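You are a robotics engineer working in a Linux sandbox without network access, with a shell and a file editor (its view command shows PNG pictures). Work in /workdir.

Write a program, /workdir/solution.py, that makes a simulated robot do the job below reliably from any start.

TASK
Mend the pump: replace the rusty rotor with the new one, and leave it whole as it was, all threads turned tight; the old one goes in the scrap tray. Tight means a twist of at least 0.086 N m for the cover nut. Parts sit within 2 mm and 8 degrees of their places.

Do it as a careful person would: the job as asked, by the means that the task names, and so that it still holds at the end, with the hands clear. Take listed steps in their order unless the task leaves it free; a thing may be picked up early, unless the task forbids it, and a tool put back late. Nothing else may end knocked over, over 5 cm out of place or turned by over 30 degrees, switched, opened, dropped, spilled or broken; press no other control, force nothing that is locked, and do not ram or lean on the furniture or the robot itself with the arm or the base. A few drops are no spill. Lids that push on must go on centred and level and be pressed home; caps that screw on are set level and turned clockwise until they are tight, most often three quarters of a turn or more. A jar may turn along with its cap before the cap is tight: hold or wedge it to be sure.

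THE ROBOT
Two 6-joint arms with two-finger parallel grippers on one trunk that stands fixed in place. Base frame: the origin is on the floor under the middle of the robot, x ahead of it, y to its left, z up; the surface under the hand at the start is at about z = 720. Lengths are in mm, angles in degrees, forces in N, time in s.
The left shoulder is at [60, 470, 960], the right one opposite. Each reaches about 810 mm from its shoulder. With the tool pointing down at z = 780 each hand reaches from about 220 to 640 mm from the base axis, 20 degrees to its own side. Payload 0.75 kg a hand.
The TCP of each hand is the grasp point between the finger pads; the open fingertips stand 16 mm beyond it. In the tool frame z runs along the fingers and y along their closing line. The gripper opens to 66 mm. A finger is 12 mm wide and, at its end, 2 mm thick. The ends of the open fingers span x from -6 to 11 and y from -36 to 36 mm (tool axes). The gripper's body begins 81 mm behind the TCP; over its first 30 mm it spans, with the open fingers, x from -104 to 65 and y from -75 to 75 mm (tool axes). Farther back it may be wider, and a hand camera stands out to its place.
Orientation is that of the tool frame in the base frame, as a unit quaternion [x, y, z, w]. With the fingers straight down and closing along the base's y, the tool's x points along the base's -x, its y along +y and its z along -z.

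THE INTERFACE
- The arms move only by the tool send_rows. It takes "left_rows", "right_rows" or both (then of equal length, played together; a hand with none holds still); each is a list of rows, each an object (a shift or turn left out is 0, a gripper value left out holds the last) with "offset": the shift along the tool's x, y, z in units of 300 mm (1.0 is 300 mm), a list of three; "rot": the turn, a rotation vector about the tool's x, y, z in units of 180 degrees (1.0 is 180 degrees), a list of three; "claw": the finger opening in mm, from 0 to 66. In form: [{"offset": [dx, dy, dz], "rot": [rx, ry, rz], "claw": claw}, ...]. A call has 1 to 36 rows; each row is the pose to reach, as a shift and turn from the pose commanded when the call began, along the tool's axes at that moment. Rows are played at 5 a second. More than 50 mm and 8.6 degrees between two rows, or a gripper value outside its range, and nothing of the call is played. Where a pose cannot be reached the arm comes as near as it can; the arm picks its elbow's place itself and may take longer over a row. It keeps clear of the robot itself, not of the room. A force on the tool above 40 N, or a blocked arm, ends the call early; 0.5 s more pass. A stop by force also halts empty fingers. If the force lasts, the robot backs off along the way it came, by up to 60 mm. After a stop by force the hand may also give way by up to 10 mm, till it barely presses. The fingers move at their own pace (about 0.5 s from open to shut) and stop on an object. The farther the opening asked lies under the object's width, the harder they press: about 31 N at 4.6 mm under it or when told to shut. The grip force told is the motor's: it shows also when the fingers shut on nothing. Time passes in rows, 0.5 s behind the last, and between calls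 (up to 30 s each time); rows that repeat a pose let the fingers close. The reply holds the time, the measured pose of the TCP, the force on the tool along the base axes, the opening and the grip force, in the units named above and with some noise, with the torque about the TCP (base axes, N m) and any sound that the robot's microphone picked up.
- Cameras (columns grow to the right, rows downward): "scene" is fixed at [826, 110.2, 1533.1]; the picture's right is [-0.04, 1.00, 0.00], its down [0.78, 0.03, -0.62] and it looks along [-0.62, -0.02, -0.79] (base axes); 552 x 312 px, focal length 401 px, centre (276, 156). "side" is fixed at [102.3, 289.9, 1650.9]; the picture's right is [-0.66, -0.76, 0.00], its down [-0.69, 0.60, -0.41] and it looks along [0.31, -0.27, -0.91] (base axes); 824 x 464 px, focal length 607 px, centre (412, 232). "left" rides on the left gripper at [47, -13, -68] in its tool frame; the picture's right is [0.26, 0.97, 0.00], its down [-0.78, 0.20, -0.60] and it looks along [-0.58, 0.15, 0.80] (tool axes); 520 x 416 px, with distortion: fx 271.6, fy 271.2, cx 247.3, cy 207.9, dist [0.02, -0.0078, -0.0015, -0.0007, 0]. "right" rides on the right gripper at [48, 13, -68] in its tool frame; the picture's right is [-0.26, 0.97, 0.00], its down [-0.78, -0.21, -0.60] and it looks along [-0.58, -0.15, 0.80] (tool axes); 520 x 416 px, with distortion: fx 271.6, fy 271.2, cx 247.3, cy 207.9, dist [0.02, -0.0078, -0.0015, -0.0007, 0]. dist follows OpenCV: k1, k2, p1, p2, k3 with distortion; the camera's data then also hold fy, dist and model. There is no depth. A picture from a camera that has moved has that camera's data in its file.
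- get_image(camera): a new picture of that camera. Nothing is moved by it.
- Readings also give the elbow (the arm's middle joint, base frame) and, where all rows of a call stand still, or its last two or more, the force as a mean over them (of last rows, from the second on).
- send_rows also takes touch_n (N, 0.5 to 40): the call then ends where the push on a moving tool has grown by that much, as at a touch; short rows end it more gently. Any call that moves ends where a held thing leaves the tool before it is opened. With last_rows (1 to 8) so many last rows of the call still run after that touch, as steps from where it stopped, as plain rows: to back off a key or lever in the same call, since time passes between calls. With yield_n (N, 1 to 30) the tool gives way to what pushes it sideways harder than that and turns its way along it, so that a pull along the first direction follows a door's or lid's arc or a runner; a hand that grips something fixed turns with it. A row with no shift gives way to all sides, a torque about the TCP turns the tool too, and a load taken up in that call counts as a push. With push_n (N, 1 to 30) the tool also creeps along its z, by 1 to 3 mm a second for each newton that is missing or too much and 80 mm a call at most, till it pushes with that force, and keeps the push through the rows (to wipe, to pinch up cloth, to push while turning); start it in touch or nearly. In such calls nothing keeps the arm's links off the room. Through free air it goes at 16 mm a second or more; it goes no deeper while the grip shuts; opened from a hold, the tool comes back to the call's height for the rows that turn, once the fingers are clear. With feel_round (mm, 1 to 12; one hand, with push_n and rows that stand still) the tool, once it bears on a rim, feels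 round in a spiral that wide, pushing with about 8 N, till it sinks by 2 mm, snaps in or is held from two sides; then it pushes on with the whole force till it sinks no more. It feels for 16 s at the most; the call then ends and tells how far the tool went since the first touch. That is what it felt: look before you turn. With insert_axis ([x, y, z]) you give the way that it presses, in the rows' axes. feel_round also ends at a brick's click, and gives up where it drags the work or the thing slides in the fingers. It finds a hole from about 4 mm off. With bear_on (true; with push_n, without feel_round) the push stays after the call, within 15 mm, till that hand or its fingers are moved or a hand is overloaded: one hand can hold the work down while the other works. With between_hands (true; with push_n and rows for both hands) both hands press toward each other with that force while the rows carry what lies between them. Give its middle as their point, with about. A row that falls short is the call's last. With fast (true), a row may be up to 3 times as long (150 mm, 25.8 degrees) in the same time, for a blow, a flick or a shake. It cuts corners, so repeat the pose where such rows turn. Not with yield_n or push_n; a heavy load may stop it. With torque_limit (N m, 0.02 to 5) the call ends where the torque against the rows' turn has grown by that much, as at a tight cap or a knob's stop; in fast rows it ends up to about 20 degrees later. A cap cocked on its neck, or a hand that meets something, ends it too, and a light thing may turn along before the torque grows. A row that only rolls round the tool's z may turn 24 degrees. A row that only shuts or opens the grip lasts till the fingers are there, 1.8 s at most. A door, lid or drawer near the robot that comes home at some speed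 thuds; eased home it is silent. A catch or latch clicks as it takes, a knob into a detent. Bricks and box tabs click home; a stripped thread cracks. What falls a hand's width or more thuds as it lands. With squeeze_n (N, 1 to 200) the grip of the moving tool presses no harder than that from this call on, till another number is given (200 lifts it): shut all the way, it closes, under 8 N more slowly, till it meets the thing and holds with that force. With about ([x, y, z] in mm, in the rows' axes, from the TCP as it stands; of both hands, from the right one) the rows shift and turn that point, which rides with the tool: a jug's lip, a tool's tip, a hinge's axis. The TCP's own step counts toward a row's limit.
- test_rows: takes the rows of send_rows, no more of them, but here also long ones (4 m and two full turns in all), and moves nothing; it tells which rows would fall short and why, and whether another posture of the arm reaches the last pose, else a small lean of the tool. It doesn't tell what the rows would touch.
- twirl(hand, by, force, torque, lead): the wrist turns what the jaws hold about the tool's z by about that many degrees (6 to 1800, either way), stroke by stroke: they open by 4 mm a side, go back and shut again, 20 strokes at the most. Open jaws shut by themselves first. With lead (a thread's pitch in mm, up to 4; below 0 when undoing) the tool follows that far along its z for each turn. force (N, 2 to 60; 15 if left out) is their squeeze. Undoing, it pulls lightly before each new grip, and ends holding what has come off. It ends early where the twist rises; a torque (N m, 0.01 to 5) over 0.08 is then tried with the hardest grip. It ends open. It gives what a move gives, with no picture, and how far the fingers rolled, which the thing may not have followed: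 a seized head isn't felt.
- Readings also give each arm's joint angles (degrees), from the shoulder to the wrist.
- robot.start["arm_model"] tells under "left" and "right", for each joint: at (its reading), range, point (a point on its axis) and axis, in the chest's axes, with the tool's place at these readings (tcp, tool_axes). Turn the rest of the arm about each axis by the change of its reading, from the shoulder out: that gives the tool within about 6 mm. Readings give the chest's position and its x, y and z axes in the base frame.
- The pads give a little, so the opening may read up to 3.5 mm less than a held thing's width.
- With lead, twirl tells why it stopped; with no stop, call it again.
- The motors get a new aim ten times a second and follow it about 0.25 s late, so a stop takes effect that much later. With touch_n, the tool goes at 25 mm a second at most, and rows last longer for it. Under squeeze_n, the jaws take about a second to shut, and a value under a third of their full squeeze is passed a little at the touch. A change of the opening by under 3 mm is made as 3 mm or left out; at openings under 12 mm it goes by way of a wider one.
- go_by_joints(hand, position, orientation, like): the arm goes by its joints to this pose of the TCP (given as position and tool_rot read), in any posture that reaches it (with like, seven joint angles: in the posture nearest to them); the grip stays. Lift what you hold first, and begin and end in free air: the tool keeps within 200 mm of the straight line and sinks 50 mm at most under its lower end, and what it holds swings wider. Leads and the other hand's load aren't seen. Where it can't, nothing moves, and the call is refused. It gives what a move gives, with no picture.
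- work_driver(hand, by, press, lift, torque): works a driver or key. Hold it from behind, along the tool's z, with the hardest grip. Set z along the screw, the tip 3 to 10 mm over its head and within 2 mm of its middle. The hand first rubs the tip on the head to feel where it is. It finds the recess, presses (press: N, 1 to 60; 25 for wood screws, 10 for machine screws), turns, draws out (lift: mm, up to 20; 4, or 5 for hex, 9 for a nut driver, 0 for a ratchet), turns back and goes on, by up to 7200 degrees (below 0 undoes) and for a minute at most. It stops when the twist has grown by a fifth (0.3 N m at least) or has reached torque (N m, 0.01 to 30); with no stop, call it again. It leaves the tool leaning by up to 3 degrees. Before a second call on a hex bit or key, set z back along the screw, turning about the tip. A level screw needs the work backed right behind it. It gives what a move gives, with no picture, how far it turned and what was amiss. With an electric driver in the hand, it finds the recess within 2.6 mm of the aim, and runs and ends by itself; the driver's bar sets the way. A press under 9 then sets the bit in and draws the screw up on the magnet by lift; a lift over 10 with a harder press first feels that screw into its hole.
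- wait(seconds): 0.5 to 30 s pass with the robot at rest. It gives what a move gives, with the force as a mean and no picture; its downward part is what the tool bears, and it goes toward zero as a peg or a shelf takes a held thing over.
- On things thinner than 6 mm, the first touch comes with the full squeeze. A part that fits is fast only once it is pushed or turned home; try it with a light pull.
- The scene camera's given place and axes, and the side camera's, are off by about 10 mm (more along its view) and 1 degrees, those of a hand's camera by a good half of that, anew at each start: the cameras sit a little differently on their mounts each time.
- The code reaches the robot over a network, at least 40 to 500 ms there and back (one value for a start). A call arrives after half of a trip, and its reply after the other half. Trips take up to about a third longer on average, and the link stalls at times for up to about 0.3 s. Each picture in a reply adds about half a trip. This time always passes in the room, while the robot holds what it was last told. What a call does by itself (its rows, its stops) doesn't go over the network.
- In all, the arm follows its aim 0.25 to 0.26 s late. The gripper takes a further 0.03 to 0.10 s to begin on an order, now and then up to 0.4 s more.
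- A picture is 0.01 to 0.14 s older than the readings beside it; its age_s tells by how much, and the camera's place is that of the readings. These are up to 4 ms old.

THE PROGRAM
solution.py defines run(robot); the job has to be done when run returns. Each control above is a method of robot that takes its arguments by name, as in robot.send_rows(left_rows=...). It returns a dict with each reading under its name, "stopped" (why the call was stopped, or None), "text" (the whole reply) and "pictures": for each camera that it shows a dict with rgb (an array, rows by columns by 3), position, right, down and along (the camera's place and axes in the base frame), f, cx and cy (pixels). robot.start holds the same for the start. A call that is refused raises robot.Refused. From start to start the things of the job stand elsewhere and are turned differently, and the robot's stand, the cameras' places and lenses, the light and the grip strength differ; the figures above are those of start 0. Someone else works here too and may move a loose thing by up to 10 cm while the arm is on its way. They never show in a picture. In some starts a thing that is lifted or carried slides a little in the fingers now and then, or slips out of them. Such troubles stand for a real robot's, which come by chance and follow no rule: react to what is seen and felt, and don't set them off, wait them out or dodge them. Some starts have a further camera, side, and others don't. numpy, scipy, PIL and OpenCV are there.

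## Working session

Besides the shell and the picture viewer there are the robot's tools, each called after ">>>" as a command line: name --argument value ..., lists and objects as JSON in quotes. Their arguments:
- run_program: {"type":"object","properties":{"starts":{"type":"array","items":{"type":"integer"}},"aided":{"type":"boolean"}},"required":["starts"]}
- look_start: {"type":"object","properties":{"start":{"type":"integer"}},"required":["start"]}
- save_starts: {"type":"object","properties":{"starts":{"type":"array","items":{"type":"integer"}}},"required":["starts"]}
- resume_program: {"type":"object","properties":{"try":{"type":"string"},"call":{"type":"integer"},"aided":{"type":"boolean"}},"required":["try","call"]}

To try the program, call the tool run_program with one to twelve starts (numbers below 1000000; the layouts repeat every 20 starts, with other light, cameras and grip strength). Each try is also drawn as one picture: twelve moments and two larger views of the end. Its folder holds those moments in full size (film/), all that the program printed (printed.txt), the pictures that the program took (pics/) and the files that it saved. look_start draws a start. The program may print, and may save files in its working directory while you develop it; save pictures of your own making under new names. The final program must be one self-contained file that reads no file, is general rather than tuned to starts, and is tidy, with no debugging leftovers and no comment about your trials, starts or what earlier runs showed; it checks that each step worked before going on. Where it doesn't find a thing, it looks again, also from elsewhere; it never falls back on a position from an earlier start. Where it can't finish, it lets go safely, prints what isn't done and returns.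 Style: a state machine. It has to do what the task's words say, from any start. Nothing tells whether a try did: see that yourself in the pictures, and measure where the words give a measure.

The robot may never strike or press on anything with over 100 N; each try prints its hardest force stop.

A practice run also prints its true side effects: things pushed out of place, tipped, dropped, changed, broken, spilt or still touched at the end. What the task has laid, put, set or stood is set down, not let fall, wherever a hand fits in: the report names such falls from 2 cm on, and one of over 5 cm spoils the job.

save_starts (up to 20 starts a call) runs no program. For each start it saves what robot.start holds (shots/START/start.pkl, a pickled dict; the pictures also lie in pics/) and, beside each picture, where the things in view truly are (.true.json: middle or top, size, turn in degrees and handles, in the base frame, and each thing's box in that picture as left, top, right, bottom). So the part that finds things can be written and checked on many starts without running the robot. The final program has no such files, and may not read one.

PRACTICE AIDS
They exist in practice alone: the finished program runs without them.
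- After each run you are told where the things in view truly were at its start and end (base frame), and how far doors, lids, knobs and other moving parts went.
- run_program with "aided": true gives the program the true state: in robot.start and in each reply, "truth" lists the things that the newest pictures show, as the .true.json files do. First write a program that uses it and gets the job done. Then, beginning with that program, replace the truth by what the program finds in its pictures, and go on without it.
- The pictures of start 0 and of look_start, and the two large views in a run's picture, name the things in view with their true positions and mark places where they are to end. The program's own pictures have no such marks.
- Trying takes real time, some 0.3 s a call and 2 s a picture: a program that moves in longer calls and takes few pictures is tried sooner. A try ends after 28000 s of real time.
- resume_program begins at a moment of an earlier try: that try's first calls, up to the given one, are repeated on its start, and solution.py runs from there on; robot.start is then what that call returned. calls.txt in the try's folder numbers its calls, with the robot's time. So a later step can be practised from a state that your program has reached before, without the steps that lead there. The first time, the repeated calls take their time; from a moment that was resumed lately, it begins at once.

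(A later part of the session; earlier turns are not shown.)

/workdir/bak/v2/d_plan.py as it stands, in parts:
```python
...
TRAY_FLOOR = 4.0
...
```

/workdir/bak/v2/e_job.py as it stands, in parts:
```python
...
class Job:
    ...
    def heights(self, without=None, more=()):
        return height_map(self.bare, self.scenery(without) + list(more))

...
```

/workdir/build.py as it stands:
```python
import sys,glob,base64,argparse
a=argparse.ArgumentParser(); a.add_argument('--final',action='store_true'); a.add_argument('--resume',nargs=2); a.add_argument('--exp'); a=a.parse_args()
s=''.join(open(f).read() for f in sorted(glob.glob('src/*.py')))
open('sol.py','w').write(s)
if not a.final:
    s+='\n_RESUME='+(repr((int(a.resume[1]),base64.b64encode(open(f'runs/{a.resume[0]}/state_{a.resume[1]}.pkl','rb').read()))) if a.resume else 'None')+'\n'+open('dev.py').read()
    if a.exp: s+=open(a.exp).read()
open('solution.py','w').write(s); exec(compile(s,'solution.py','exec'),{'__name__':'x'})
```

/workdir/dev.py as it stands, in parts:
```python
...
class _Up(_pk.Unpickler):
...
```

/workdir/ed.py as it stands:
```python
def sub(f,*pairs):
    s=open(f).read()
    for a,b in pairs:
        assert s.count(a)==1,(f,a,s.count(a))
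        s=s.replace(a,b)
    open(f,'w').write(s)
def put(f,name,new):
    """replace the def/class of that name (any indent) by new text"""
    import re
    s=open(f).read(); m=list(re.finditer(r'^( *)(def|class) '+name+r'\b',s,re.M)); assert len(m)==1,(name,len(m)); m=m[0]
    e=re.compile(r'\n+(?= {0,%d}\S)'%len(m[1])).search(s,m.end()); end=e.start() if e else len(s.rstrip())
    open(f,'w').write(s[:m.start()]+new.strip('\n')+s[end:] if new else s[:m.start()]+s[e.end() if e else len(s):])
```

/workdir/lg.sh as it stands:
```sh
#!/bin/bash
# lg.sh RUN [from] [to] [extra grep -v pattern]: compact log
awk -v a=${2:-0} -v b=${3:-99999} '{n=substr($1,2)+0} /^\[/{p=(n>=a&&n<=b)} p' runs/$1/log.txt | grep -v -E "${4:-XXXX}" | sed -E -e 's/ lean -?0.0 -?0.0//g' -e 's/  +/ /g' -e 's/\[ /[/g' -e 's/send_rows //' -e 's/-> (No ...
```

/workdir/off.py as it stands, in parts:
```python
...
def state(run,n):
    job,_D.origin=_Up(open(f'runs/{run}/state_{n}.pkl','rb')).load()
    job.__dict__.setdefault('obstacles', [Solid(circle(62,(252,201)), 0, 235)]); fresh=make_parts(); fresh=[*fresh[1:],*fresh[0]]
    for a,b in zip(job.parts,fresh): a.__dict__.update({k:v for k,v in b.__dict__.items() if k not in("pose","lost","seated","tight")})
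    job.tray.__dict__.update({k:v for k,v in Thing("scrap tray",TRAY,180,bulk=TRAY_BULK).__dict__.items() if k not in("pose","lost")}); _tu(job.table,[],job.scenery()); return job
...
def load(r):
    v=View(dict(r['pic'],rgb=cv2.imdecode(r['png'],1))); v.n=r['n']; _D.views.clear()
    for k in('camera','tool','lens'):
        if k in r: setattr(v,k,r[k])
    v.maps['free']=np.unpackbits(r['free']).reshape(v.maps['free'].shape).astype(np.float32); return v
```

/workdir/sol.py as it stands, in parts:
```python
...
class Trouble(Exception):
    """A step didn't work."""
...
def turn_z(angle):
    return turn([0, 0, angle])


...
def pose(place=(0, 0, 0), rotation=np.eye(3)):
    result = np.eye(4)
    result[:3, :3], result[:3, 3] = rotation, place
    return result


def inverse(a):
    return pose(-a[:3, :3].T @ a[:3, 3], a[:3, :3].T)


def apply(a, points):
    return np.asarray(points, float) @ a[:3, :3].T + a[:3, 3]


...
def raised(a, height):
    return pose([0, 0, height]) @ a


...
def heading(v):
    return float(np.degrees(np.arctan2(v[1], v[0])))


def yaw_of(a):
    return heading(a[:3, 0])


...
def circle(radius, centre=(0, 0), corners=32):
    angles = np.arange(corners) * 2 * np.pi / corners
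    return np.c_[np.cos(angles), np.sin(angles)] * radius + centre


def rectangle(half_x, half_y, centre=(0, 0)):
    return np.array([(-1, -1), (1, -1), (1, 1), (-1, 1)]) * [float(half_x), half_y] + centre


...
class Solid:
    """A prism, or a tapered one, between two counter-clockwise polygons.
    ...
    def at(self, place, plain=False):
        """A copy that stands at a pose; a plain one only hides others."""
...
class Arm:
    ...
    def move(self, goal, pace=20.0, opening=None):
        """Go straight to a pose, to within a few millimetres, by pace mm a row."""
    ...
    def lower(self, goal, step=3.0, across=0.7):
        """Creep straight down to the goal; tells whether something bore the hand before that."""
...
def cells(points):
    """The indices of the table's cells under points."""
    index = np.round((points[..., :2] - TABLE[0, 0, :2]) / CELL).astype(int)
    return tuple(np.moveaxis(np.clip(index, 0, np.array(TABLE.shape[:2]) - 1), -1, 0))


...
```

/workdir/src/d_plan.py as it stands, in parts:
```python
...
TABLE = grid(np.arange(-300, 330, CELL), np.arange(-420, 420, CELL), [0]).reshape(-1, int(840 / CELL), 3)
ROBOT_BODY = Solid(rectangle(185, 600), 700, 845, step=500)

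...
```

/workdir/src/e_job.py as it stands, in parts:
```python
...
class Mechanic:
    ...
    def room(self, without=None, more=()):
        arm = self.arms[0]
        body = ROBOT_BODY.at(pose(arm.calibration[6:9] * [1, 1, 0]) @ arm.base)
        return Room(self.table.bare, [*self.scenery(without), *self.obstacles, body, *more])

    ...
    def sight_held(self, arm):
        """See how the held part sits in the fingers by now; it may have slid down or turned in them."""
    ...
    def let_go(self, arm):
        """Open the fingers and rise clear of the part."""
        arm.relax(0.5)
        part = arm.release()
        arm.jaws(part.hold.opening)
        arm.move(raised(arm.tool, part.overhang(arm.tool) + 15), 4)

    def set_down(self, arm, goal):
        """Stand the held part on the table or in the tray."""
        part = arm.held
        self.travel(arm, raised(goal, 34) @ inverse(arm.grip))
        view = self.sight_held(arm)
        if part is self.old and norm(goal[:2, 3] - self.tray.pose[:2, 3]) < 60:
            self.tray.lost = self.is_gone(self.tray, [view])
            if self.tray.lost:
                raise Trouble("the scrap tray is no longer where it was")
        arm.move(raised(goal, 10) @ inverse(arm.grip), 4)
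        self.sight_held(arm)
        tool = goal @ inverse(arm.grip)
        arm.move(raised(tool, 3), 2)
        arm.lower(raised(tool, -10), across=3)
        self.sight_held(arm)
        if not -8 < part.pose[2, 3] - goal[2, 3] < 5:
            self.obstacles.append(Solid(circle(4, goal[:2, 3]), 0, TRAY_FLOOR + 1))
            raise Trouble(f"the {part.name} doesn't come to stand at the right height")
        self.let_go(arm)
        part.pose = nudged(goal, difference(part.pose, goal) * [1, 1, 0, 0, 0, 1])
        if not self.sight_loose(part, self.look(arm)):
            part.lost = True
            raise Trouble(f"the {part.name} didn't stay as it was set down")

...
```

>>> run_program --starts '[211]' --aided true

```text
start 211: the program ran to its end; ended at 825 s after 454 calls; force stops 0; side effects: none; picture: runs/039_start211/film.png
truly, at the start (base frame, mm): rotor middle [422.0, -232.0, 751.0], turned 103.0 degrees; pump cover middle [370.0, -30.0, 786.0], turned -90.0 degrees; cover nut middle [370.0, 18.0, 788.0], turned -90.0 degrees; cover nut middle [370.0, -78.0, 788.0], turned -90.0 degrees; rusty rotor middle [370.0, -30.0, 781.0], turned -90.0 degrees; scrap top [410.0, 140.0, 724.0], turned -90.0 degrees; scrap tray middle [410.0, 140.0, 735.0], turned -90.0 degrees; kitchen roll middle [620.0, 170.0, 835.0], turned 90.0 degrees; rotor rest middle [378.0, -234.0, 731.0], turned -86.0 degrees; leaflet middle [634.0, -112.0, 853.0], turned -90.0 degrees
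truly, at the end (base frame, mm): outer rotor ring middle [370.0, -27.0, 767.0], turned -90.0 degrees; rotor middle [422.0, -232.0, 751.0], turned 103.0 degrees; pump cover middle [252.0, -27.0, 732.0], turned -86.0 degrees; cover nut middle [285.0, 82.0, 725.0], turned -30.0 degrees; cover nut middle [305.0, -153.0, 725.0], turned 59.0 degrees; rusty rotor middle [370.0, -30.0, 781.0], turned -90.0 degrees; scrap top [410.0, 140.0, 724.0], turned -90.0 degrees; scrap tray middle [410.0, 140.0, 735.0], turned -90.0 degrees; rotor rest middle [378.0, -234.0, 731.0], turned -86.0 degrees; leaflet middle [634.0, -112.0, 853.0], turned -90.0 degrees; kitchen roll middle [620.0, 170.0, 835.0], turned 90.0 degrees
Setback in take_cover_off: the right hand was stopped on its way
Setback in clear_away: the right hand was stopped on its way
Setback in clear_away: the right hand was stopped on its way
Setback in clear_away: the right hand was stopped
Setback in clear_away: the right hand was stopped on its way
Setback in clear_away: the cover slipped out of the fingers
```

```bash
cd /workdir && grep -n -E "SAYS|TROUBLE|STATE" runs/039_start211/log.txt | cut -c1-330 | head -50
```

```text
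1:[0 0s] === STATE survey
133:[49 88s] === STATE check
153:[57 128s] === STATE take_nut_off
414:[157 299s] === STATE check
438:[166 311s] === STATE take_nut_off
697:[264 484s] === STATE check
723:[273 497s] === STATE take_cover_off
793:[298 540s]       SAYS right hand out of reach, approached as far as the arm can: row 4 (row 4: the arm would meet the robot's body; short by 3.0 mm and 0.0 degrees)
794:[298 540s]   move right <-120.1 4.4 29.2 yaw 90 lean -0.2 0.7 v> 2 TROUBLE the right hand was stopped on its way
795:[298 540s]  set_down Job right <-120.0 3.0 0.0 yaw 0 lean 0.0 0.0> TROUBLE the right hand was stopped on its way
796:[298 540s] take_cover_off Job TROUBLE the right hand was stopped on its way
797:[298 540s] === STATE recover
820:[308 557s] === STATE check
853:[319 572s] === STATE clear_away
875:[326 587s]       SAYS right hand out of reach, approached as far as the arm can: row 2 (row 2: the arm would meet the robot's body; short by 3.0 mm and 0.0 degrees)
876:[326 587s]   move right <-120.2 4.4 29.2 yaw 90 lean -0.3 0.7 v> 2 TROUBLE the right hand was stopped on its way
877:[326 587s]  set_down Job right <-120.0 3.0 0.0 yaw 0 lean 0.0 0.0> TROUBLE the right hand was stopped on its way
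878:[326 587s] clear_away Job TROUBLE the right hand was stopped on its way
879:[326 587s] === STATE recover
902:[336 604s] === STATE check
935:[347 620s] === STATE clear_away
957:[354 634s]       SAYS right hand out of reach, approached as far as the arm can: row 3 (row 3: the arm would meet the robot's body; short by 3.0 mm and 0.0 degrees)
958:[354 634s]   move right <-120.3 4.4 29.2 yaw 90 lean -0.4 0.7 v> 2 TROUBLE the right hand was stopped on its way
959:[354 634s]  set_down Job right <-120.0 3.0 0.0 yaw 0 lean 0.0 0.0> TROUBLE the right hand was stopped on its way
960:[354 634s] clear_away Job TROUBLE the right hand was stopped on its way
961:[354 634s] === STATE recover
982:[363 650s] === STATE check
1015:[374 665s] === STATE clear_away
1043:[384 683s]        SAYS right hand out of reach, approached as far as the arm can: row 2 (row 2: the arm would meet the robot's body; short by 3.0 mm and 0.0 degrees)
1044:[384 683s]    correct right <-120.3 4.4 24.0 yaw 90 lean -0.5 0.7 v> 0.00 TROUBLE the right hand was stopped
1045:[384 683s]   lower right <-120.3 4.4 16.2 yaw 90 lean -0.5 0.7 v> TROUBLE the right hand was stopped
1046:[384 683s]  set_down Job right <-120.0 3.0 0.0 yaw 0 lean 0.0 0.0> TROUBLE the right hand was stopped
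1047:[384 683s] clear_away Job TROUBLE the right hand was stopped
1048:[384 683s] === STATE recover
1069:[393 699s] === STATE check
1102:[404 714s] === STATE clear_away
1124:[411 728s]       SAYS right hand out of reach, approached as far as the arm can: row 3 (row 3: the arm would meet the robot's body; short by 4.0 mm and 0.0 degrees)
1125:[411 728s]   move right <-120.3 4.4 29.2 yaw 90 lean -0.5 0.7 v> 2 TROUBLE the right hand was stopped on its way
1126:[411 728s]  set_down Job right <-120.0 3.0 0.0 yaw 0 lean 0.0 0.0> TROUBLE the right hand was stopped on its way
1127:[411 728s] clear_away Job TROUBLE the right hand was stopped on its way
1128:[411 728s] === STATE recover
1149:[420 744s] === STATE check
1182:[431 759s] === STATE clear_away
1189:[434 768s]        SAYS stopped in row 7 (right hand): the held thing left the tool; the commanded pose is now the measured one
1190:[434 768s]    move right <-120.3 4.4 60.2 yaw 90 lean -0.5 0.7 v> 12 None TROUBLE the cover slipped out of the fingers
1191:[434 768s]   travel Job right <-120.3 4.4 60.2 yaw 90 lean -0.5 0.7 v> TROUBLE the cover slipped out of the fingers
1192:[434 768s]  set_down Job right <-120.0 3.0 0.0 yaw 0 lean 0.0 0.0> TROUBLE the cover slipped out of the fingers
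1193:[434 768s] clear_away Job TROUBLE the cover slipped out of the fingers
1194:[434 768s] === STATE recover
1199:[436 772s] === STATE check
```

```bash
cd /workdir && cat off.py && cat > t1.py <<'EOF'
exec(open('off.py').read())
np.set_printoptions(precision=1,suppress=True,linewidth=200)
job=state('039_start211',273)
for arm in job.arms:
    print(arm.name,arm.base[:3,3],yaw_of(arm.base),arm.calibration)
room=job.room(job.cover)
xs=np.arange(-240,-150,3.)
print(xs); print(room.heights[cells(np.c_[xs,xs*0])])
EOF
python t1.py; grep -h "robot's body" runs/*/log.txt | wc -l; grep -l "robot's body" runs/*/log.txt; grep -h "out of reach" runs/0[23]*/log.txt | sed -E 's/.*SAYS//; s/[0-9.]+//g' | sort | uniq -c; W=170 ./lg.sh 039_start211 294 298 'posefit|sight|^.{0,14} fit'
```

```text
"""offline access to checkpoints: from off import *; job=state(RUN,N)"""
import io,os
exec(open('solution.py').read())
class _R:
    start={}; Refused=RuntimeError
_D.f=open('/tmp/off.log','w'); _D.robot=_Proxy(_R())
def state(run,n):
    job,_D.origin=_Up(open(f'runs/{run}/state_{n}.pkl','rb')).load()
    job.__dict__.setdefault('obstacles', [Solid(circle(62,(252,201)), 0, 235)]); fresh=make_parts(); fresh=[*fresh[1:],*fresh[0]]
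    for a,b in zip(job.parts,fresh): a.__dict__.update({k:v for k,v in b.__dict__.items() if k not in("pose","lost","seated","tight")})
    job.tray.__dict__.update({k:v for k,v in Thing("scrap tray",TRAY,180,bulk=TRAY_BULK).__dict__.items() if k not in("pose","lost")}); _tu(job.table,[],job.scenery()); return job
import pickle
def _draw(s): pass
def recs(run): return {r['n']:r for r in pickle.load(open(f'runs/{run}/views.pkl','rb'))}
def load(r):
    v=View(dict(r['pic'],rgb=cv2.imdecode(r['png'],1))); v.n=r['n']; _D.views.clear()
    for k in('camera','tool','lens'):
        if k in r: setattr(v,k,r[k])
    v.maps['free']=np.unpackbits(r['free']).reshape(v.maps['free'].shape).astype(np.float32); return v
right [-360.3   -0.9 -720. ] 5.0 [ -3.9   0.2   0.5  -3.8  -0.6  -3.9 -49.8  28.1   1.7   5.7   3.8  -3.1   0.3   0.4  -0.1]
left [-360.3   -0.9 -720. ] 5.0 [ 3.9 -0.1 -1.   4.2 -2.6  1.1 17.9 33.6 -3.1 -1.4  0.5 -1.6 -0.2  0.   0.2]
[-240. -237. -234. -231. -228. -225. -222. -219. -216. -213. -210. -207. -204. -201. -198. -195. -192. -189. -186. -183. -180. -177. -174. -171. -168. -165. -162. -159. -156. -153.]
[125.  125.  125.  125.  125.   50.8  47.2  43.6  40.   36.4  32.8  29.2  25.6   0.    0.    0.    0.    0.    0.    0.    0.    0.    0.    0.    0.    0.    0.    0.    0.    0. ]
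7
runs/012_start1/log.txt
runs/017_start21/log.txt
runs/039_start211/log.txt
      5  right hand out of reach, approached as far as the arm can: row  (row : the arm would meet the robot's body; short by  mm and  degrees)
[294 534s] . right [248.3, -26.9, 781.3] F [1.3, 2.0, 0.2] T [-0.11, 0.09, -0.01] w 27.20 33.50
[294 534s] move right <-120.0 4.4 60.0 yaw 90 lean 0.1 0.6 v> 12 None at <-119.9 4.4 58.5 yaw 90 lean 0.3 0.8 v> press -0.28
[294 534s] travel right <-120.0 4.4 60.0 yaw 90 lean 0.1 0.6 v> -> None
[295 534s] TRUTH outer rotor ring [0. 3. 47.] y-90.0 t0; pump cover [-120. 3. 44.] y-90.0 t0
[295 534s] fit [view295] 28 0.47 [-0.5 -0.09 -0.28 0.04 0.1 -0.09]
[296 537s] . right [248.1, -27.3, 758.7] F [-0.3, 0.9, 0.0] T [-0.11, 0.09, 0.03] w 27.20 32.80
[296 537s] move right <-120.1 4.3 36.3 yaw 90 lean 0.0 0.6 v> 4 at <-120.5 4.0 36.0 yaw 90 lean 0.3 0.9 v> press -0.16
[297 537s] TRUTH pump cover [-121. 2. 22.] y-90.0 t0
[297 537s] fit [view297] 0 0.00 [-0.2 -0.03 -0.16 0.01 0.04 -0.03]
[298 540s] . right [247.6, -28.1, 755.7] F [0.3, 0.8, 0.8] T [-0.14, 0.1, 0.04] w 27.20 32.80
[298 540s] SAYS right hand out of reach, approached as far as the arm can: row 4 (row 4: the arm would meet the robot's body; short by 3.0 mm and 0.0 degrees)
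[298 540s] move right <-120.1 4.4 29.2 yaw 90 lean -0.2 0.7 v> 2 TROUBLE the right hand was stopped on its way
[298 540s] set_down right <-120.0 3.0 0.0 yaw 0> TROUBLE the right hand was stopped on its way
[298 540s] take_cover_off TROUBLE the right hand was stopped on its way
[298 540s] === STATE recover
```

```bash
cd /workdir && cat > t1.py <<'EOF'
exec(open('off.py').read())
import glob
np.set_printoptions(precision=1,suppress=True,linewidth=200)
rows=[]
for d in sorted(glob.glob('runs/03[0-9]_*')+glob.glob('runs/02[6-9]_*')):
    ns=sorted(int(f.split('_')[-1][:-4]) for f in glob.glob(d+'/state_*.pkl'))
    ns=[n for n in ns if n>100]
    if not ns: continue
    try: job,o=_Up(open(f'{d}/state_{ns[0]}.pkl','rb')).load()
    except Exception as e: continue
    r,l=(a.calibration[6:9]+apply(a.base,a.shoulder) for a in job.arms)
    o=np.asarray(o); o=o[:3,3] if o.ndim==2 else o
    a=job.arms[0]; old=apply(pose(a.calibration[6:9])@a.base,[60,o[1],0])
    rows.append([(r+l)[0]/2+o[0]-60,(r+l)[1]/2+o[1],heading(l-r)-90,old[0]+o[0]-60,yaw_of(a.base)])
rows=np.array(rows); print(len(rows)); print(rows.mean(0),rows.std(0),rows.min(0),rows.max(0),sep='\n'); print(Counter(rows[:,4].round()))
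print(rows[np.abs(rows[:,4])>1])
EOF
python t1.py
```

```text
66
[1.5 0.  0.1 1.6 0.1]
[4.2 2.1 0.4 6.1 0.6]
[ -7.5  -3.4  -0.7 -36.5   0. ]
[ 9.5  5.2  0.9 10.9  5. ]
Counter({np.float64(0.0): 65, np.float64(5.0): 1})
[[ -5.8   5.1   0.9 -36.5   5. ]]
```

```bash
cd /workdir && python - <<'EOF'
from ed import *
sub('src/d_plan.py',
 ('''ROBOT_BODY = Solid(rectangle(185, 600), 700, 845, step=500)''',
  '''ROBOT_BODY = Solid(rectangle(127, 420), 0, 125, step=500)  # from under the middle between the shoulders'''))
sub('src/e_job.py',
 ('''        arm = self.arms[0]
        body = ROBOT_BODY.at(pose(arm.calibration[6:9] * [1, 1, 0]) @ arm.base)
''','''        right, left = (arm.calibration[6:9] + apply(arm.base, arm.shoulder) for arm in self.arms)
        body = ROBOT_BODY.at(pose((right + left) / 2 * [1, 1, 0], turn_z(heading(left - right) - 90)))
'''),
 ('''        arm.move(raised(goal, 10) @ inverse(arm.grip), 4)
        self.sight_held(arm)
        tool = goal @ inverse(arm.grip)
        arm.move(raised(tool, 3), 2)
        arm.lower(raised(tool, -10), across=3)
        self.sight_held(arm)
        if not -8 < part.pose[2, 3] - goal[2, 3] < 5:
            self.obstacles.append(Solid(circle(4, goal[:2, 3]), 0, TRAY_FLOOR + 1))
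            raise Trouble(f"the {part.name} doesn't come to stand at the right height")
        self.let_go(arm)
''','''        try:
            self.touch_down(arm, goal)
        except Trouble:
            if arm.held:
                self.obstacles.append(Solid(circle(4, goal[:2, 3]), 0, TRAY_FLOOR + 1))
            raise
        self.let_go(arm)
'''),
 ('''    def set_down(self, arm, goal):
        """Stand the held part on the table or in the tray."""
''','''    def touch_down(self, arm, goal):
        """Lower the held part till the surface bears it."""
        arm.move(raised(goal, 10) @ inverse(arm.grip), 4)
        self.sight_held(arm)
        tool = goal @ inverse(arm.grip)
        arm.move(raised(tool, 3), 2)
        arm.lower(raised(tool, -10), across=3)
        self.sight_held(arm)
        if not -8 < arm.held.pose[2, 3] - goal[2, 3] < 5:
            raise Trouble(f"the {arm.held.name} doesn't come to stand at the right height")

    def set_down(self, arm, goal):
        """Stand the held part on the table or in the tray; a spot that won't take it is shunned from then on."""
'''))
EOF
python lint.py; python build.py; cat > t1.py <<'EOF'
exec(open('off.py').read())
np.set_printoptions(precision=1,suppress=True,linewidth=200)
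job=state('039_start211',273)
room=job.room(job.cover)
xs=np.arange(-210,-170,3.)
for y in (-410,-200,0,200,410): print(y,xs[room.heights[cells(np.c_[xs,xs*0+y])]==125].max())
EOF
python t1.py
```

```text
unknown attrs ['start', 'send_rows', 'Refused', 'go_by_joints', 'get_image']
unused defs []
unused attrs []
long []Traceback (most recent call last):
  File "/workdir/t1.py", line 6, in <module>
    for y in (-410,-200,0,200,410): print(y,xs[room.heights[cells(np.c_[xs,xs*0+y])]==125].max())
                                            ~~~~~~~~~~~~~~~~~~~~~~~~~~~~~~~~~~~~~~~~~~~~~~~~~~^^
    return umr_maximum(a, axis, None, out, keepdims, initial, where)
ValueError: zero-size array to reduction operation maximum which has no identity
```

```bash
cd /workdir && sed -i 's/rectangle(127, 420)/rectangle(127, 560)/' src/d_plan.py && python build.py && python t1.py
```

```text
-410 -180.0
-200 -186.0
0 -189.0
200 -192.0
410 -198.0
```

>>> run_program --starts '[211,144,145,146,147,148,149,150,152,153,154,155]' --aided true

```text
start 211: the program ran to its end; ended at 1297 s after 718 calls; force stops 0; side effects: none; picture: runs/040_start211/film.png
truly, at the start (base frame, mm): rotor middle [422.0, -232.0, 751.0], turned 103.0 degrees; pump cover middle [370.0, -30.0, 786.0], turned -90.0 degrees; cover nut middle [370.0, 18.0, 788.0], turned -90.0 degrees; cover nut middle [370.0, -78.0, 788.0], turned -90.0 degrees; rusty rotor middle [370.0, -30.0, 781.0], turned -90.0 degrees; scrap top [410.0, 140.0, 724.0], turned -90.0 degrees; scrap tray middle [410.0, 140.0, 735.0], turned -90.0 degrees; kitchen roll middle [620.0, 170.0, 835.0], turned 90.0 degrees; rotor rest middle [378.0, -234.0, 731.0], turned -86.0 degrees; leaflet middle [634.0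, -112.0, 853.0], turned -90.0 degrees
truly, at the end (base frame, mm): rotor middle [370.0, -30.0, 781.0], turned 93.0 degrees; pump cover middle [370.0, -30.0, 786.0], turned -90.0 degrees; cover nut middle [370.0, 18.0, 788.0], turned 150.0 degrees; cover nut middle [370.0, -78.0, 788.0], turned 148.0 degrees; rusty rotor middle [411.0, 143.0, 755.0], turned -45.0 degrees; scrap top [410.0, 140.0, 724.0], turned -90.0 degrees; folded blue shorts middle [329.0, -512.0, 744.0], turned -89.0 degrees; folded blue shorts middle [333.0, -508.0, 728.0], turned -91.0 degrees; rotor rest middle [378.0, -234.0, 731.0], turned -86.0 degrees; scrap tray middle [410.0, 140.0, 735.0], turned -90.0 degrees; kitchen roll middle [620.0, 170.0, 835.0], turned 90.0 degrees
A nut is turned to 0.17 N m.
A nut is turned to 0.21 N m.
The pump is mended.

start 144: the program ran to its end; ended at 1212 s after 674 calls; force stops 0; side effects: none; picture: runs/040_start144/film.png
truly, at the start (base frame, mm): rotor middle [414.0, -134.0, 751.0], turned 167.0 degrees; pump cover middle [320.0, 20.0, 786.0], turned -90.0 degrees; cover nut middle [320.0, 68.0, 788.0], turned -90.0 degrees; cover nut middle [320.0, -28.0, 788.0], turned -90.0 degrees; rusty rotor middle [320.0, 20.0, 781.0], turned -90.0 degrees; scrap top [320.0, 168.0, 724.0], turned 177.0 degrees; kitchen roll middle [570.0, 220.0, 835.0], turned 90.0 degrees; scrap tray middle [320.0, 168.0, 735.0], turned 177.0 degrees; rotor rest middle [393.0, -193.0, 731.0], turned -74.0 degrees; leaflet middle [584.0, -62.0, 853.0], turned -90.0 degrees
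truly, at the end (base frame, mm): rotor middle [320.0, 20.0, 781.0], turned 180.0 degrees; pump cover middle [320.0, 20.0, 786.0], turned -90.0 degrees; cover nut middle [320.0, 68.0, 788.0], turned 149.0 degrees; cover nut middle [320.0, -28.0, 788.0], turned 149.0 degrees; rusty rotor middle [317.0, 166.0, 755.0], turned -135.0 degrees; scrap top [320.0, 168.0, 724.0], turned 177.0 degrees; folded blue shorts middle [279.0, -462.0, 744.0], turned -89.0 degrees; folded blue shorts middle [283.0, -458.0, 728.0], turned -91.0 degrees; rotor rest middle [393.0, -193.0, 731.0], turned -74.0 degrees; scrap tray middle [320.0, 168.0, 735.0], turned 177.0 degrees; kitchen roll middle [570.0, 220.0, 835.0], turned 90.0 degrees
A nut is turned to 0.27 N m.
A nut is turned to 0.21 N m.
The pump is mended.

start 145: the program ran to its end; ended at 1445 s after 724 calls; force stops 0; side effects: none; picture: runs/040_start145/film.png
truly, at the start (base frame, mm): rotor middle [448.0, -197.0, 751.0], turned 102.0 degrees; pump cover middle [320.0, 20.0, 786.0], turned -90.0 degrees; cover nut middle [320.0, 68.0, 788.0], turned -90.0 degrees; cover nut middle [320.0, -28.0, 788.0], turned -90.0 degrees; rusty rotor middle [320.0, 20.0, 781.0], turned -90.0 degrees; scrap top [360.0, 190.0, 724.0], turned -90.0 degrees; scrap tray middle [360.0, 190.0, 735.0], turned -90.0 degrees; kitchen roll middle [570.0, 220.0, 835.0], turned 90.0 degrees; rotor rest middle [390.0, -150.0, 731.0], turned -90.0 degrees; leaflet middle [584.0, -62.0, 853.0], turned -90.0 degrees
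truly, at the end (base frame, mm): rotor middle [320.0, 20.0, 781.0], turned 90.0 degrees; pump cover middle [320.0, 20.0, 786.0], turned -90.0 degrees; cover nut middle [320.0, 68.0, 788.0], turned -150.0 degrees; cover nut middle [320.0, -28.0, 788.0], turned 149.0 degrees; rusty rotor middle [364.0, 194.0, 755.0], turned -135.0 degrees; scrap top [360.0, 190.0, 724.0], turned -90.0 degrees; folded blue shorts middle [279.0, -462.0, 744.0], turned -89.0 degrees; folded blue shorts middle [283.0, -458.0, 728.0], turned -91.0 degrees; scrap tray middle [360.0, 190.0, 735.0], turned -90.0 degrees; kitchen roll middle [570.0, 220.0, 835.0], turned 90.0 degrees; rotor rest middle [390.0, -150.0, 731.0], turned -90.0 degrees
A nut is turned to 0.19 N m.
A nut is turned to 0.21 N m.
The pump is mended.

start 146: the program ran to its end; ended at 1157 s after 703 calls; force stops 0; side effects: none; picture: runs/040_start146/film.png
truly, at the start (base frame, mm): rotor middle [361.0, -128.0, 751.0], turned -91.0 degrees; pump cover middle [420.0, 20.0, 786.0], turned -90.0 degrees; cover nut middle [420.0, 68.0, 788.0], turned -90.0 degrees; cover nut middle [420.0, -28.0, 788.0], turned -90.0 degrees; rusty rotor middle [420.0, 20.0, 781.0], turned -90.0 degrees; scrap top [460.0, 190.0, 724.0], turned -90.0 degrees; rotor rest middle [405.0, -152.0, 731.0], turned -78.0 degrees; scrap tray middle [460.0, 190.0, 735.0], turned -90.0 degrees; kitchen roll middle [670.0, 220.0, 835.0], turned 90.0 degrees; leaflet middle [684.0, -62.0, 853.0], turned -90.0 degrees; folded blue shorts middle [379.0, -462.0, 744.0], turned -89.0 degrees; folded blue shorts middle [383.0, -458.0, 728.0], turned -91.0 degrees
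truly, at the end (base frame, mm): rotor middle [420.0, 20.0, 781.0], turned -90.0 degrees; pump cover middle [420.0, 20.0, 786.0], turned -90.0 degrees; cover nut middle [420.0, 68.0, 788.0], turned 151.0 degrees; cover nut middle [420.0, -28.0, 788.0], turned 150.0 degrees; rusty rotor middle [463.0, 193.0, 755.0], turned -135.0 degrees; scrap top [460.0, 190.0, 724.0], turned -90.0 degrees; folded blue shorts middle [379.0, -462.0, 744.0], turned -89.0 degrees; folded blue shorts middle [383.0, -458.0, 728.0], turned -91.0 degrees; rotor rest middle [405.0, -152.0, 731.0], turned -78.0 degrees; scrap tray middle [460.0, 190.0, 735.0], turned -90.0 degrees
A nut is turned to 0.18 N m.
A nut is turned to 0.19 N m.
The pump is mended.

start 147: the program ran to its end; ended at 1097 s after 671 calls; force stops 0; side effects: none; picture: runs/040_start147/film.png
truly, at the start (base frame, mm): rotor middle [453.0, 103.0, 751.0], turned -145.0 degrees; pump cover middle [370.0, 120.0, 786.0], turned -90.0 degrees; cover nut middle [370.0, 168.0, 788.0], turned -90.0 degrees; cover nut middle [370.0, 72.0, 788.0], turned -90.0 degrees; rusty rotor middle [370.0, 120.0, 781.0], turned -90.0 degrees; scrap top [410.0, 290.0, 724.0], turned -90.0 degrees; rotor rest middle [467.0, 61.0, 731.0], turned -91.0 degrees; scrap tray middle [410.0, 290.0, 735.0], turned -90.0 degrees; leaflet middle [647.0, 37.0, 853.0], turned -91.0 degrees; kitchen roll middle [620.0, 320.0, 835.0], turned 90.0 degrees; folded blue shorts middle [329.0, -362.0, 744.0], turned -89.0 degrees; folded blue shorts middle [333.0, -358.0, 728.0], turned -91.0 degrees
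truly, at the end (base frame, mm): rotor middle [370.0, 120.0, 781.0], turned 0.0 degrees; pump cover middle [370.0, 120.0, 786.0], turned -90.0 degrees; cover nut middle [370.0, 168.0, 788.0], turned 149.0 degrees; cover nut middle [370.0, 72.0, 788.0], turned 149.0 degrees; rusty rotor middle [412.0, 294.0, 755.0], turned -134.0 degrees; scrap top [410.0, 290.0, 724.0], turned -90.0 degrees; folded blue shorts middle [329.0, -362.0, 744.0], turned -89.0 degrees; folded blue shorts middle [333.0, -358.0, 728.0], turned -91.0 degrees; scrap tray middle [410.0, 290.0, 735.0], turned -90.0 degrees; kitchen roll middle [620.0, 320.0, 835.0], turned 90.0 degrees
A nut is turned to 0.22 N m.
A nut is turned to 0.19 N m.
The pump is mended.

start 148: the program ran to its end; ended at 1113 s after 669 calls; force stops 0; side effects: none; picture: runs/040_start148/film.png
truly, at the start (base frame, mm): rotor middle [454.0, 4.0, 751.0], turned -5.0 degrees; pump cover middle [370.0, 120.0, 786.0], turned -90.0 degrees; cover nut middle [370.0, 168.0, 788.0], turned -90.0 degrees; cover nut middle [370.0, 72.0, 788.0], turned -90.0 degrees; rusty rotor middle [370.0, 120.0, 781.0], turned -90.0 degrees; scrap top [410.0, 290.0, 724.0], turned -90.0 degrees; rotor rest middle [440.0, -50.0, 731.0], turned -90.0 degrees; kitchen roll middle [620.0, 320.0, 835.0], turned 90.0 degrees; scrap tray middle [410.0, 290.0, 735.0], turned -90.0 degrees; leaflet middle [634.0, 38.0, 853.0], turned -90.0 degrees; folded blue shorts middle [329.0, -362.0, 744.0], turned -89.0 degrees; folded blue shorts middle [333.0, -358.0, 728.0], turned -91.0 degrees
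truly, at the end (base frame, mm): rotor middle [370.0, 120.0, 781.0], turned 1.0 degrees; pump cover middle [370.0, 120.0, 786.0], turned -90.0 degrees; cover nut middle [370.0, 168.0, 788.0], turned 150.0 degrees; cover nut middle [370.0, 72.0, 788.0], turned 150.0 degrees; rusty rotor middle [414.0, 294.0, 755.0], turned -136.0 degrees; scrap top [410.0, 290.0, 724.0], turned -90.0 degrees; folded blue shorts middle [329.0, -362.0, 744.0], turned -89.0 degrees; folded blue shorts middle [333.0, -358.0, 728.0], turned -91.0 degrees; scrap tray middle [410.0, 290.0, 735.0], turned -90.0 degrees; kitchen roll middle [620.0, 320.0, 835.0], turned 90.0 degrees
A nut is turned to 0.26 N m.
A nut is turned to 0.17 N m.
The pump is mended.

start 149: the program ran to its end; ended at 1420 s after 778 calls; force stops 0; side effects: none; picture: runs/040_start149/film.png
truly, at the start (base frame, mm): rotor middle [448.0, -33.0, 751.0], turned 47.0 degrees; pump cover middle [320.0, 20.0, 786.0], turned -90.0 degrees; cover nut middle [320.0, 68.0, 788.0], turned -90.0 degrees; cover nut middle [320.0, -28.0, 788.0], turned -90.0 degrees; rusty rotor middle [320.0, 20.0, 781.0], turned -90.0 degrees; scrap top [360.0, 190.0, 724.0], turned -90.0 degrees; rotor rest middle [390.0, -150.0, 731.0], turned -90.0 degrees; leaflet middle [584.0, -62.0, 853.0], turned -90.0 degrees; scrap tray middle [360.0, 190.0, 735.0], turned -90.0 degrees; kitchen roll middle [570.0, 220.0, 835.0], turned 90.0 degrees; folded blue shorts middle [279.0, -462.0, 744.0], turned -89.0 degrees; folded blue shorts middle [283.0, -458.0, 728.0], turned -91.0 degrees
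truly, at the end (base frame, mm): rotor middle [320.0, 20.0, 781.0], turned -180.0 degrees; pump cover middle [321.0, 20.0, 786.0], turned -90.0 degrees; cover nut middle [320.0, 68.0, 788.0], turned -148.0 degrees; cover nut middle [320.0, -28.0, 788.0], turned -33.0 degrees; rusty rotor middle [363.0, 194.0, 755.0], turned -135.0 degrees; scrap top [360.0, 190.0, 724.0], turned -90.0 degrees; folded blue shorts middle [279.0, -462.0, 744.0], turned -89.0 degrees; folded blue shorts middle [283.0, -458.0, 728.0], turned -91.0 degrees; kitchen roll middle [570.0, 220.0, 835.0], turned 90.0 degrees; scrap tray middle [360.0, 190.0, 735.0], turned -90.0 degrees; rotor rest middle [390.0, -150.0, 731.0], turned -90.0 degrees
Setback in fit_new_rotor: the new rotor doesn't sit right
A nut is turned to 0.23 N m.
A nut is turned to 0.23 N m.
The pump is mended.

start 150: the program ran to its end; ended at 651 s after 381 calls; force stops 0; side effects: none; picture: runs/040_start150/film.png
truly, at the start (base frame, mm): rotor middle [425.0, -41.0, 751.0], turned 122.0 degrees; pump cover middle [320.0, 70.0, 786.0], turned -90.0 degrees; cover nut middle [320.0, 118.0, 788.0], turned -90.0 degrees; cover nut middle [320.0, 22.0, 788.0], turned -90.0 degrees; rusty rotor middle [320.0, 70.0, 781.0], turned -90.0 degrees; scrap top [360.0, 240.0, 724.0], turned -90.0 degrees; kitchen roll middle [570.0, 270.0, 835.0], turned 90.0 degrees; rotor rest middle [390.0, -100.0, 731.0], turned -90.0 degrees; scrap tray middle [360.0, 240.0, 735.0], turned -90.0 degrees; leaflet middle [584.0, -12.0, 853.0], turned -90.0 degrees; folded blue shorts middle [279.0, -412.0, 744.0], turned -89.0 degrees; oil can middle [770.0, 270.0, 813.0], turned 160.0 degrees; folded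 blue shorts middle [283.0, -408.0, 728.0], turned -91.0 degrees
truly, at the end (base frame, mm): rotor middle [425.0, -41.0, 751.0], turned 122.0 degrees; pump cover middle [319.0, 70.0, 786.0], turned -90.0 degrees; cover nut middle [407.0, 135.0, 725.0], turned 60.0 degrees; cover nut middle [317.0, -144.0, 725.0], turned 14.0 degrees; rusty rotor middle [320.0, 70.0, 781.0], turned -90.0 degrees; scrap top [360.0, 240.0, 724.0], turned -90.0 degrees; folded blue shorts middle [279.0, -412.0, 744.0], turned -89.0 degrees; folded blue shorts middle [283.0, -408.0, 728.0], turned -91.0 degrees; scrap tray middle [360.0, 240.0, 735.0], turned -90.0 degrees; kitchen roll middle [570.0, 270.0, 835.0], turned 90.0 degrees; rotor rest middle [390.0, -100.0, 731.0], turned -90.0 degrees; wooden stool middle [698.0, -458.0, 930.0], turned 90.0 degrees
Setback in take_cover_off: the cover slipped out of the fingers
Setback in turn_over: no hand can move the cover from where it is
Setback in turn_over: no hand can move the cover from where it is
Setback in turn_over: no hand can move the cover from where it is
Setback in turn_over: no hand can move the cover from where it is
Setback in turn_over: no hand can move the cover from where it is
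Setback in turn_over: no hand can move the cover from where it is
Setback in turn_over: no hand can move the cover from where it is
Setback in turn_over: no hand can move the cover from where it is
Setback in turn_over: no hand can move the cover from where it is
Stopped, as no hand can move the cover from where it is. Not done: scrap old rotor, fit new rotor, put cover on, put nut on

start 152: the program ran to its end; ended at 1184 s after 702 calls; force stops 0; side effects: none; picture: runs/040_start152/film.png
truly, at the start (base frame, mm): rotor middle [546.0, -91.0, 751.0], turned 145.0 degrees; pump cover middle [420.0, -30.0, 786.0], turned -90.0 degrees; cover nut middle [420.0, 18.0, 788.0], turned -90.0 degrees; cover nut middle [420.0, -78.0, 788.0], turned -90.0 degrees; rusty rotor middle [420.0, -30.0, 781.0], turned -90.0 degrees; scrap top [460.0, 140.0, 724.0], turned -90.0 degrees; rotor rest middle [490.0, -200.0, 731.0], turned -90.0 degrees; scrap tray middle [460.0, 140.0, 735.0], turned -90.0 degrees; leaflet middle [684.0, -112.0, 853.0], turned -90.0 degrees; folded blue shorts middle [379.0, -512.0, 744.0], turned -89.0 degrees; folded blue shorts middle [383.0, -508.0, 728.0], turned -91.0 degrees; kitchen roll middle [670.0, 170.0, 835.0], turned 90.0 degrees
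truly, at the end (base frame, mm): rotor middle [420.0, -30.0, 781.0], turned -180.0 degrees; pump cover middle [420.0, -30.0, 786.0], turned -90.0 degrees; cover nut middle [420.0, 18.0, 788.0], turned 152.0 degrees; cover nut middle [420.0, -78.0, 788.0], turned 89.0 degrees; rusty rotor middle [462.0, 143.0, 755.0], turned -45.0 degrees; scrap top [460.0, 140.0, 724.0], turned -90.0 degrees; folded blue shorts middle [379.0, -512.0, 744.0], turned -89.0 degrees; folded blue shorts middle [383.0, -508.0, 728.0], turned -91.0 degrees; rotor rest middle [490.0, -200.0, 731.0], turned -90.0 degrees; scrap tray middle [460.0, 140.0, 735.0], turned -90.0 degrees
Setback in fit_new_rotor: the right hand can't reach that far
A nut is turned to 0.17 N m.
A nut is turned to 0.21 N m.
The pump is mended.

start 153: the program ran to its end; ended at 1331 s after 723 calls; force stops 0; side effects: none; picture: runs/040_start153/film.png
truly, at the start (base frame, mm): rotor middle [299.0, -55.0, 751.0], turned -77.0 degrees; pump cover middle [370.0, 20.0, 786.0], turned -90.0 degrees; cover nut middle [370.0, 68.0, 788.0], turned -90.0 degrees; cover nut middle [370.0, -28.0, 788.0], turned -90.0 degrees; rusty rotor middle [370.0, 20.0, 781.0], turned -90.0 degrees; scrap top [410.0, 190.0, 724.0], turned -90.0 degrees; rotor rest middle [440.0, -150.0, 731.0], turned -90.0 degrees; scrap tray middle [410.0, 190.0, 735.0], turned -90.0 degrees; kitchen roll middle [620.0, 220.0, 835.0], turned 90.0 degrees; leaflet middle [634.0, -62.0, 853.0], turned -90.0 degrees; folded blue shorts middle [329.0, -462.0, 744.0], turned -89.0 degrees; folded blue shorts middle [333.0, -458.0, 728.0], turned -91.0 degrees
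truly, at the end (base frame, mm): rotor middle [370.0, 20.0, 781.0], turned -1.0 degrees; pump cover middle [370.0, 20.0, 786.0], turned -90.0 degrees; cover nut middle [370.0, 68.0, 788.0], turned 91.0 degrees; cover nut middle [370.0, -28.0, 788.0], turned 149.0 degrees; rusty rotor middle [414.0, 193.0, 755.0], turned -135.0 degrees; scrap top [410.0, 190.0, 724.0], turned -90.0 degrees; folded blue shorts middle [329.0, -462.0, 744.0], turned -89.0 degrees; folded blue shorts middle [333.0, -458.0, 728.0], turned -91.0 degrees; scrap tray middle [410.0, 190.0, 735.0], turned -90.0 degrees; kitchen roll middle [620.0, 220.0, 835.0], turned 90.0 degrees; rotor rest middle [440.0, -150.0, 731.0], turned -90.0 degrees
Setback in put_nut_on: the nut is no longer where it was
A nut is turned to 0.20 N m.
A nut is turned to 0.19 N m.
The pump is mended.

start 154: the program ran to its end; ended at 1837 s after 864 calls; force stops 0; side effects: none; picture: runs/040_start154/film.png
truly, at the start (base frame, mm): rotor middle [384.0, -250.0, 751.0], turned -54.0 degrees; pump cover middle [370.0, -30.0, 786.0], turned -90.0 degrees; cover nut middle [370.0, 18.0, 788.0], turned -90.0 degrees; cover nut middle [370.0, -78.0, 788.0], turned -90.0 degrees; rusty rotor middle [370.0, -30.0, 781.0], turned -90.0 degrees; scrap top [410.0, 140.0, 724.0], turned -90.0 degrees; scrap tray middle [410.0, 140.0, 735.0], turned -90.0 degrees; kitchen roll middle [620.0, 170.0, 835.0], turned 90.0 degrees; rotor rest middle [440.0, -200.0, 731.0], turned -90.0 degrees; leaflet middle [634.0, -112.0, 853.0], turned -90.0 degrees; folded blue shorts middle [329.0, -512.0, 744.0], turned -89.0 degrees; folded blue shorts middle [333.0, -508.0, 728.0], turned -91.0 degrees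; oil can middle [820.0, 170.0, 813.0], turned 160.0 degrees
truly, at the end (base frame, mm): rotor middle [370.0, -30.0, 781.0], turned -1.0 degrees; pump cover middle [370.0, -30.0, 786.0], turned -90.0 degrees; cover nut middle [370.0, 18.0, 788.0], turned 151.0 degrees; cover nut middle [370.0, -78.0, 788.0], turned -152.0 degrees; rusty rotor middle [411.0, 145.0, 755.0], turned 45.0 degrees; scrap top [410.0, 140.0, 724.0], turned -90.0 degrees; folded blue shorts middle [329.0, -512.0, 744.0], turned -89.0 degrees; folded blue shorts middle [333.0, -508.0, 728.0], turned -91.0 degrees; rotor rest middle [440.0, -200.0, 731.0], turned -90.0 degrees; scrap tray middle [410.0, 140.0, 735.0], turned -90.0 degrees; kitchen roll middle [620.0, 170.0, 835.0], turned 90.0 degrees
Setback in fit_new_rotor: the new rotor is no longer where it was
Setback in fit_new_rotor: the new rotor didn't stay as it was set down
A nut is turned to 0.20 N m.
A nut is turned to 0.21 N m.
The pump is mended.

start 155: the program ran to its end; ended at 1157 s after 701 calls; force stops 0; side effects: none; picture: runs/040_start155/film.png
truly, at the start (base frame, mm): rotor middle [427.0, -189.0, 751.0], turned 12.0 degrees; pump cover middle [420.0, -30.0, 786.0], turned -90.0 degrees; cover nut middle [420.0, 18.0, 788.0], turned -90.0 degrees; cover nut middle [420.0, -78.0, 788.0], turned -90.0 degrees; rusty rotor middle [420.0, -30.0, 781.0], turned -90.0 degrees; scrap top [460.0, 140.0, 724.0], turned -90.0 degrees; rotor rest middle [490.0, -200.0, 731.0], turned -90.0 degrees; leaflet middle [684.0, -112.0, 853.0], turned -90.0 degrees; scrap tray middle [460.0, 140.0, 735.0], turned -90.0 degrees; folded blue shorts middle [379.0, -512.0, 744.0], turned -89.0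 degrees; folded blue shorts middle [383.0, -508.0, 728.0], turned -91.0 degrees
truly, at the end (base frame, mm): rotor middle [420.0, -30.0, 781.0], turned 0.0 degrees; pump cover middle [420.0, -30.0, 786.0], turned -90.0 degrees; cover nut middle [420.0, 18.0, 788.0], turned 151.0 degrees; cover nut middle [420.0, -78.0, 788.0], turned -152.0 degrees; rusty rotor middle [463.0, 134.0, 755.0], turned -45.0 degrees; scrap top [460.0, 140.0, 724.0], turned -90.0 degrees; folded blue shorts middle [379.0, -512.0, 744.0], turned -89.0 degrees; folded blue shorts middle [383.0, -508.0, 728.0], turned -91.0 degrees; rotor rest middle [490.0, -200.0, 731.0], turned -90.0 degrees; scrap tray middle [460.0, 140.0, 735.0], turned -90.0 degrees
A nut is turned to 0.24 N m.
A nut is turned to 0.18 N m.
The pump is mended.
```

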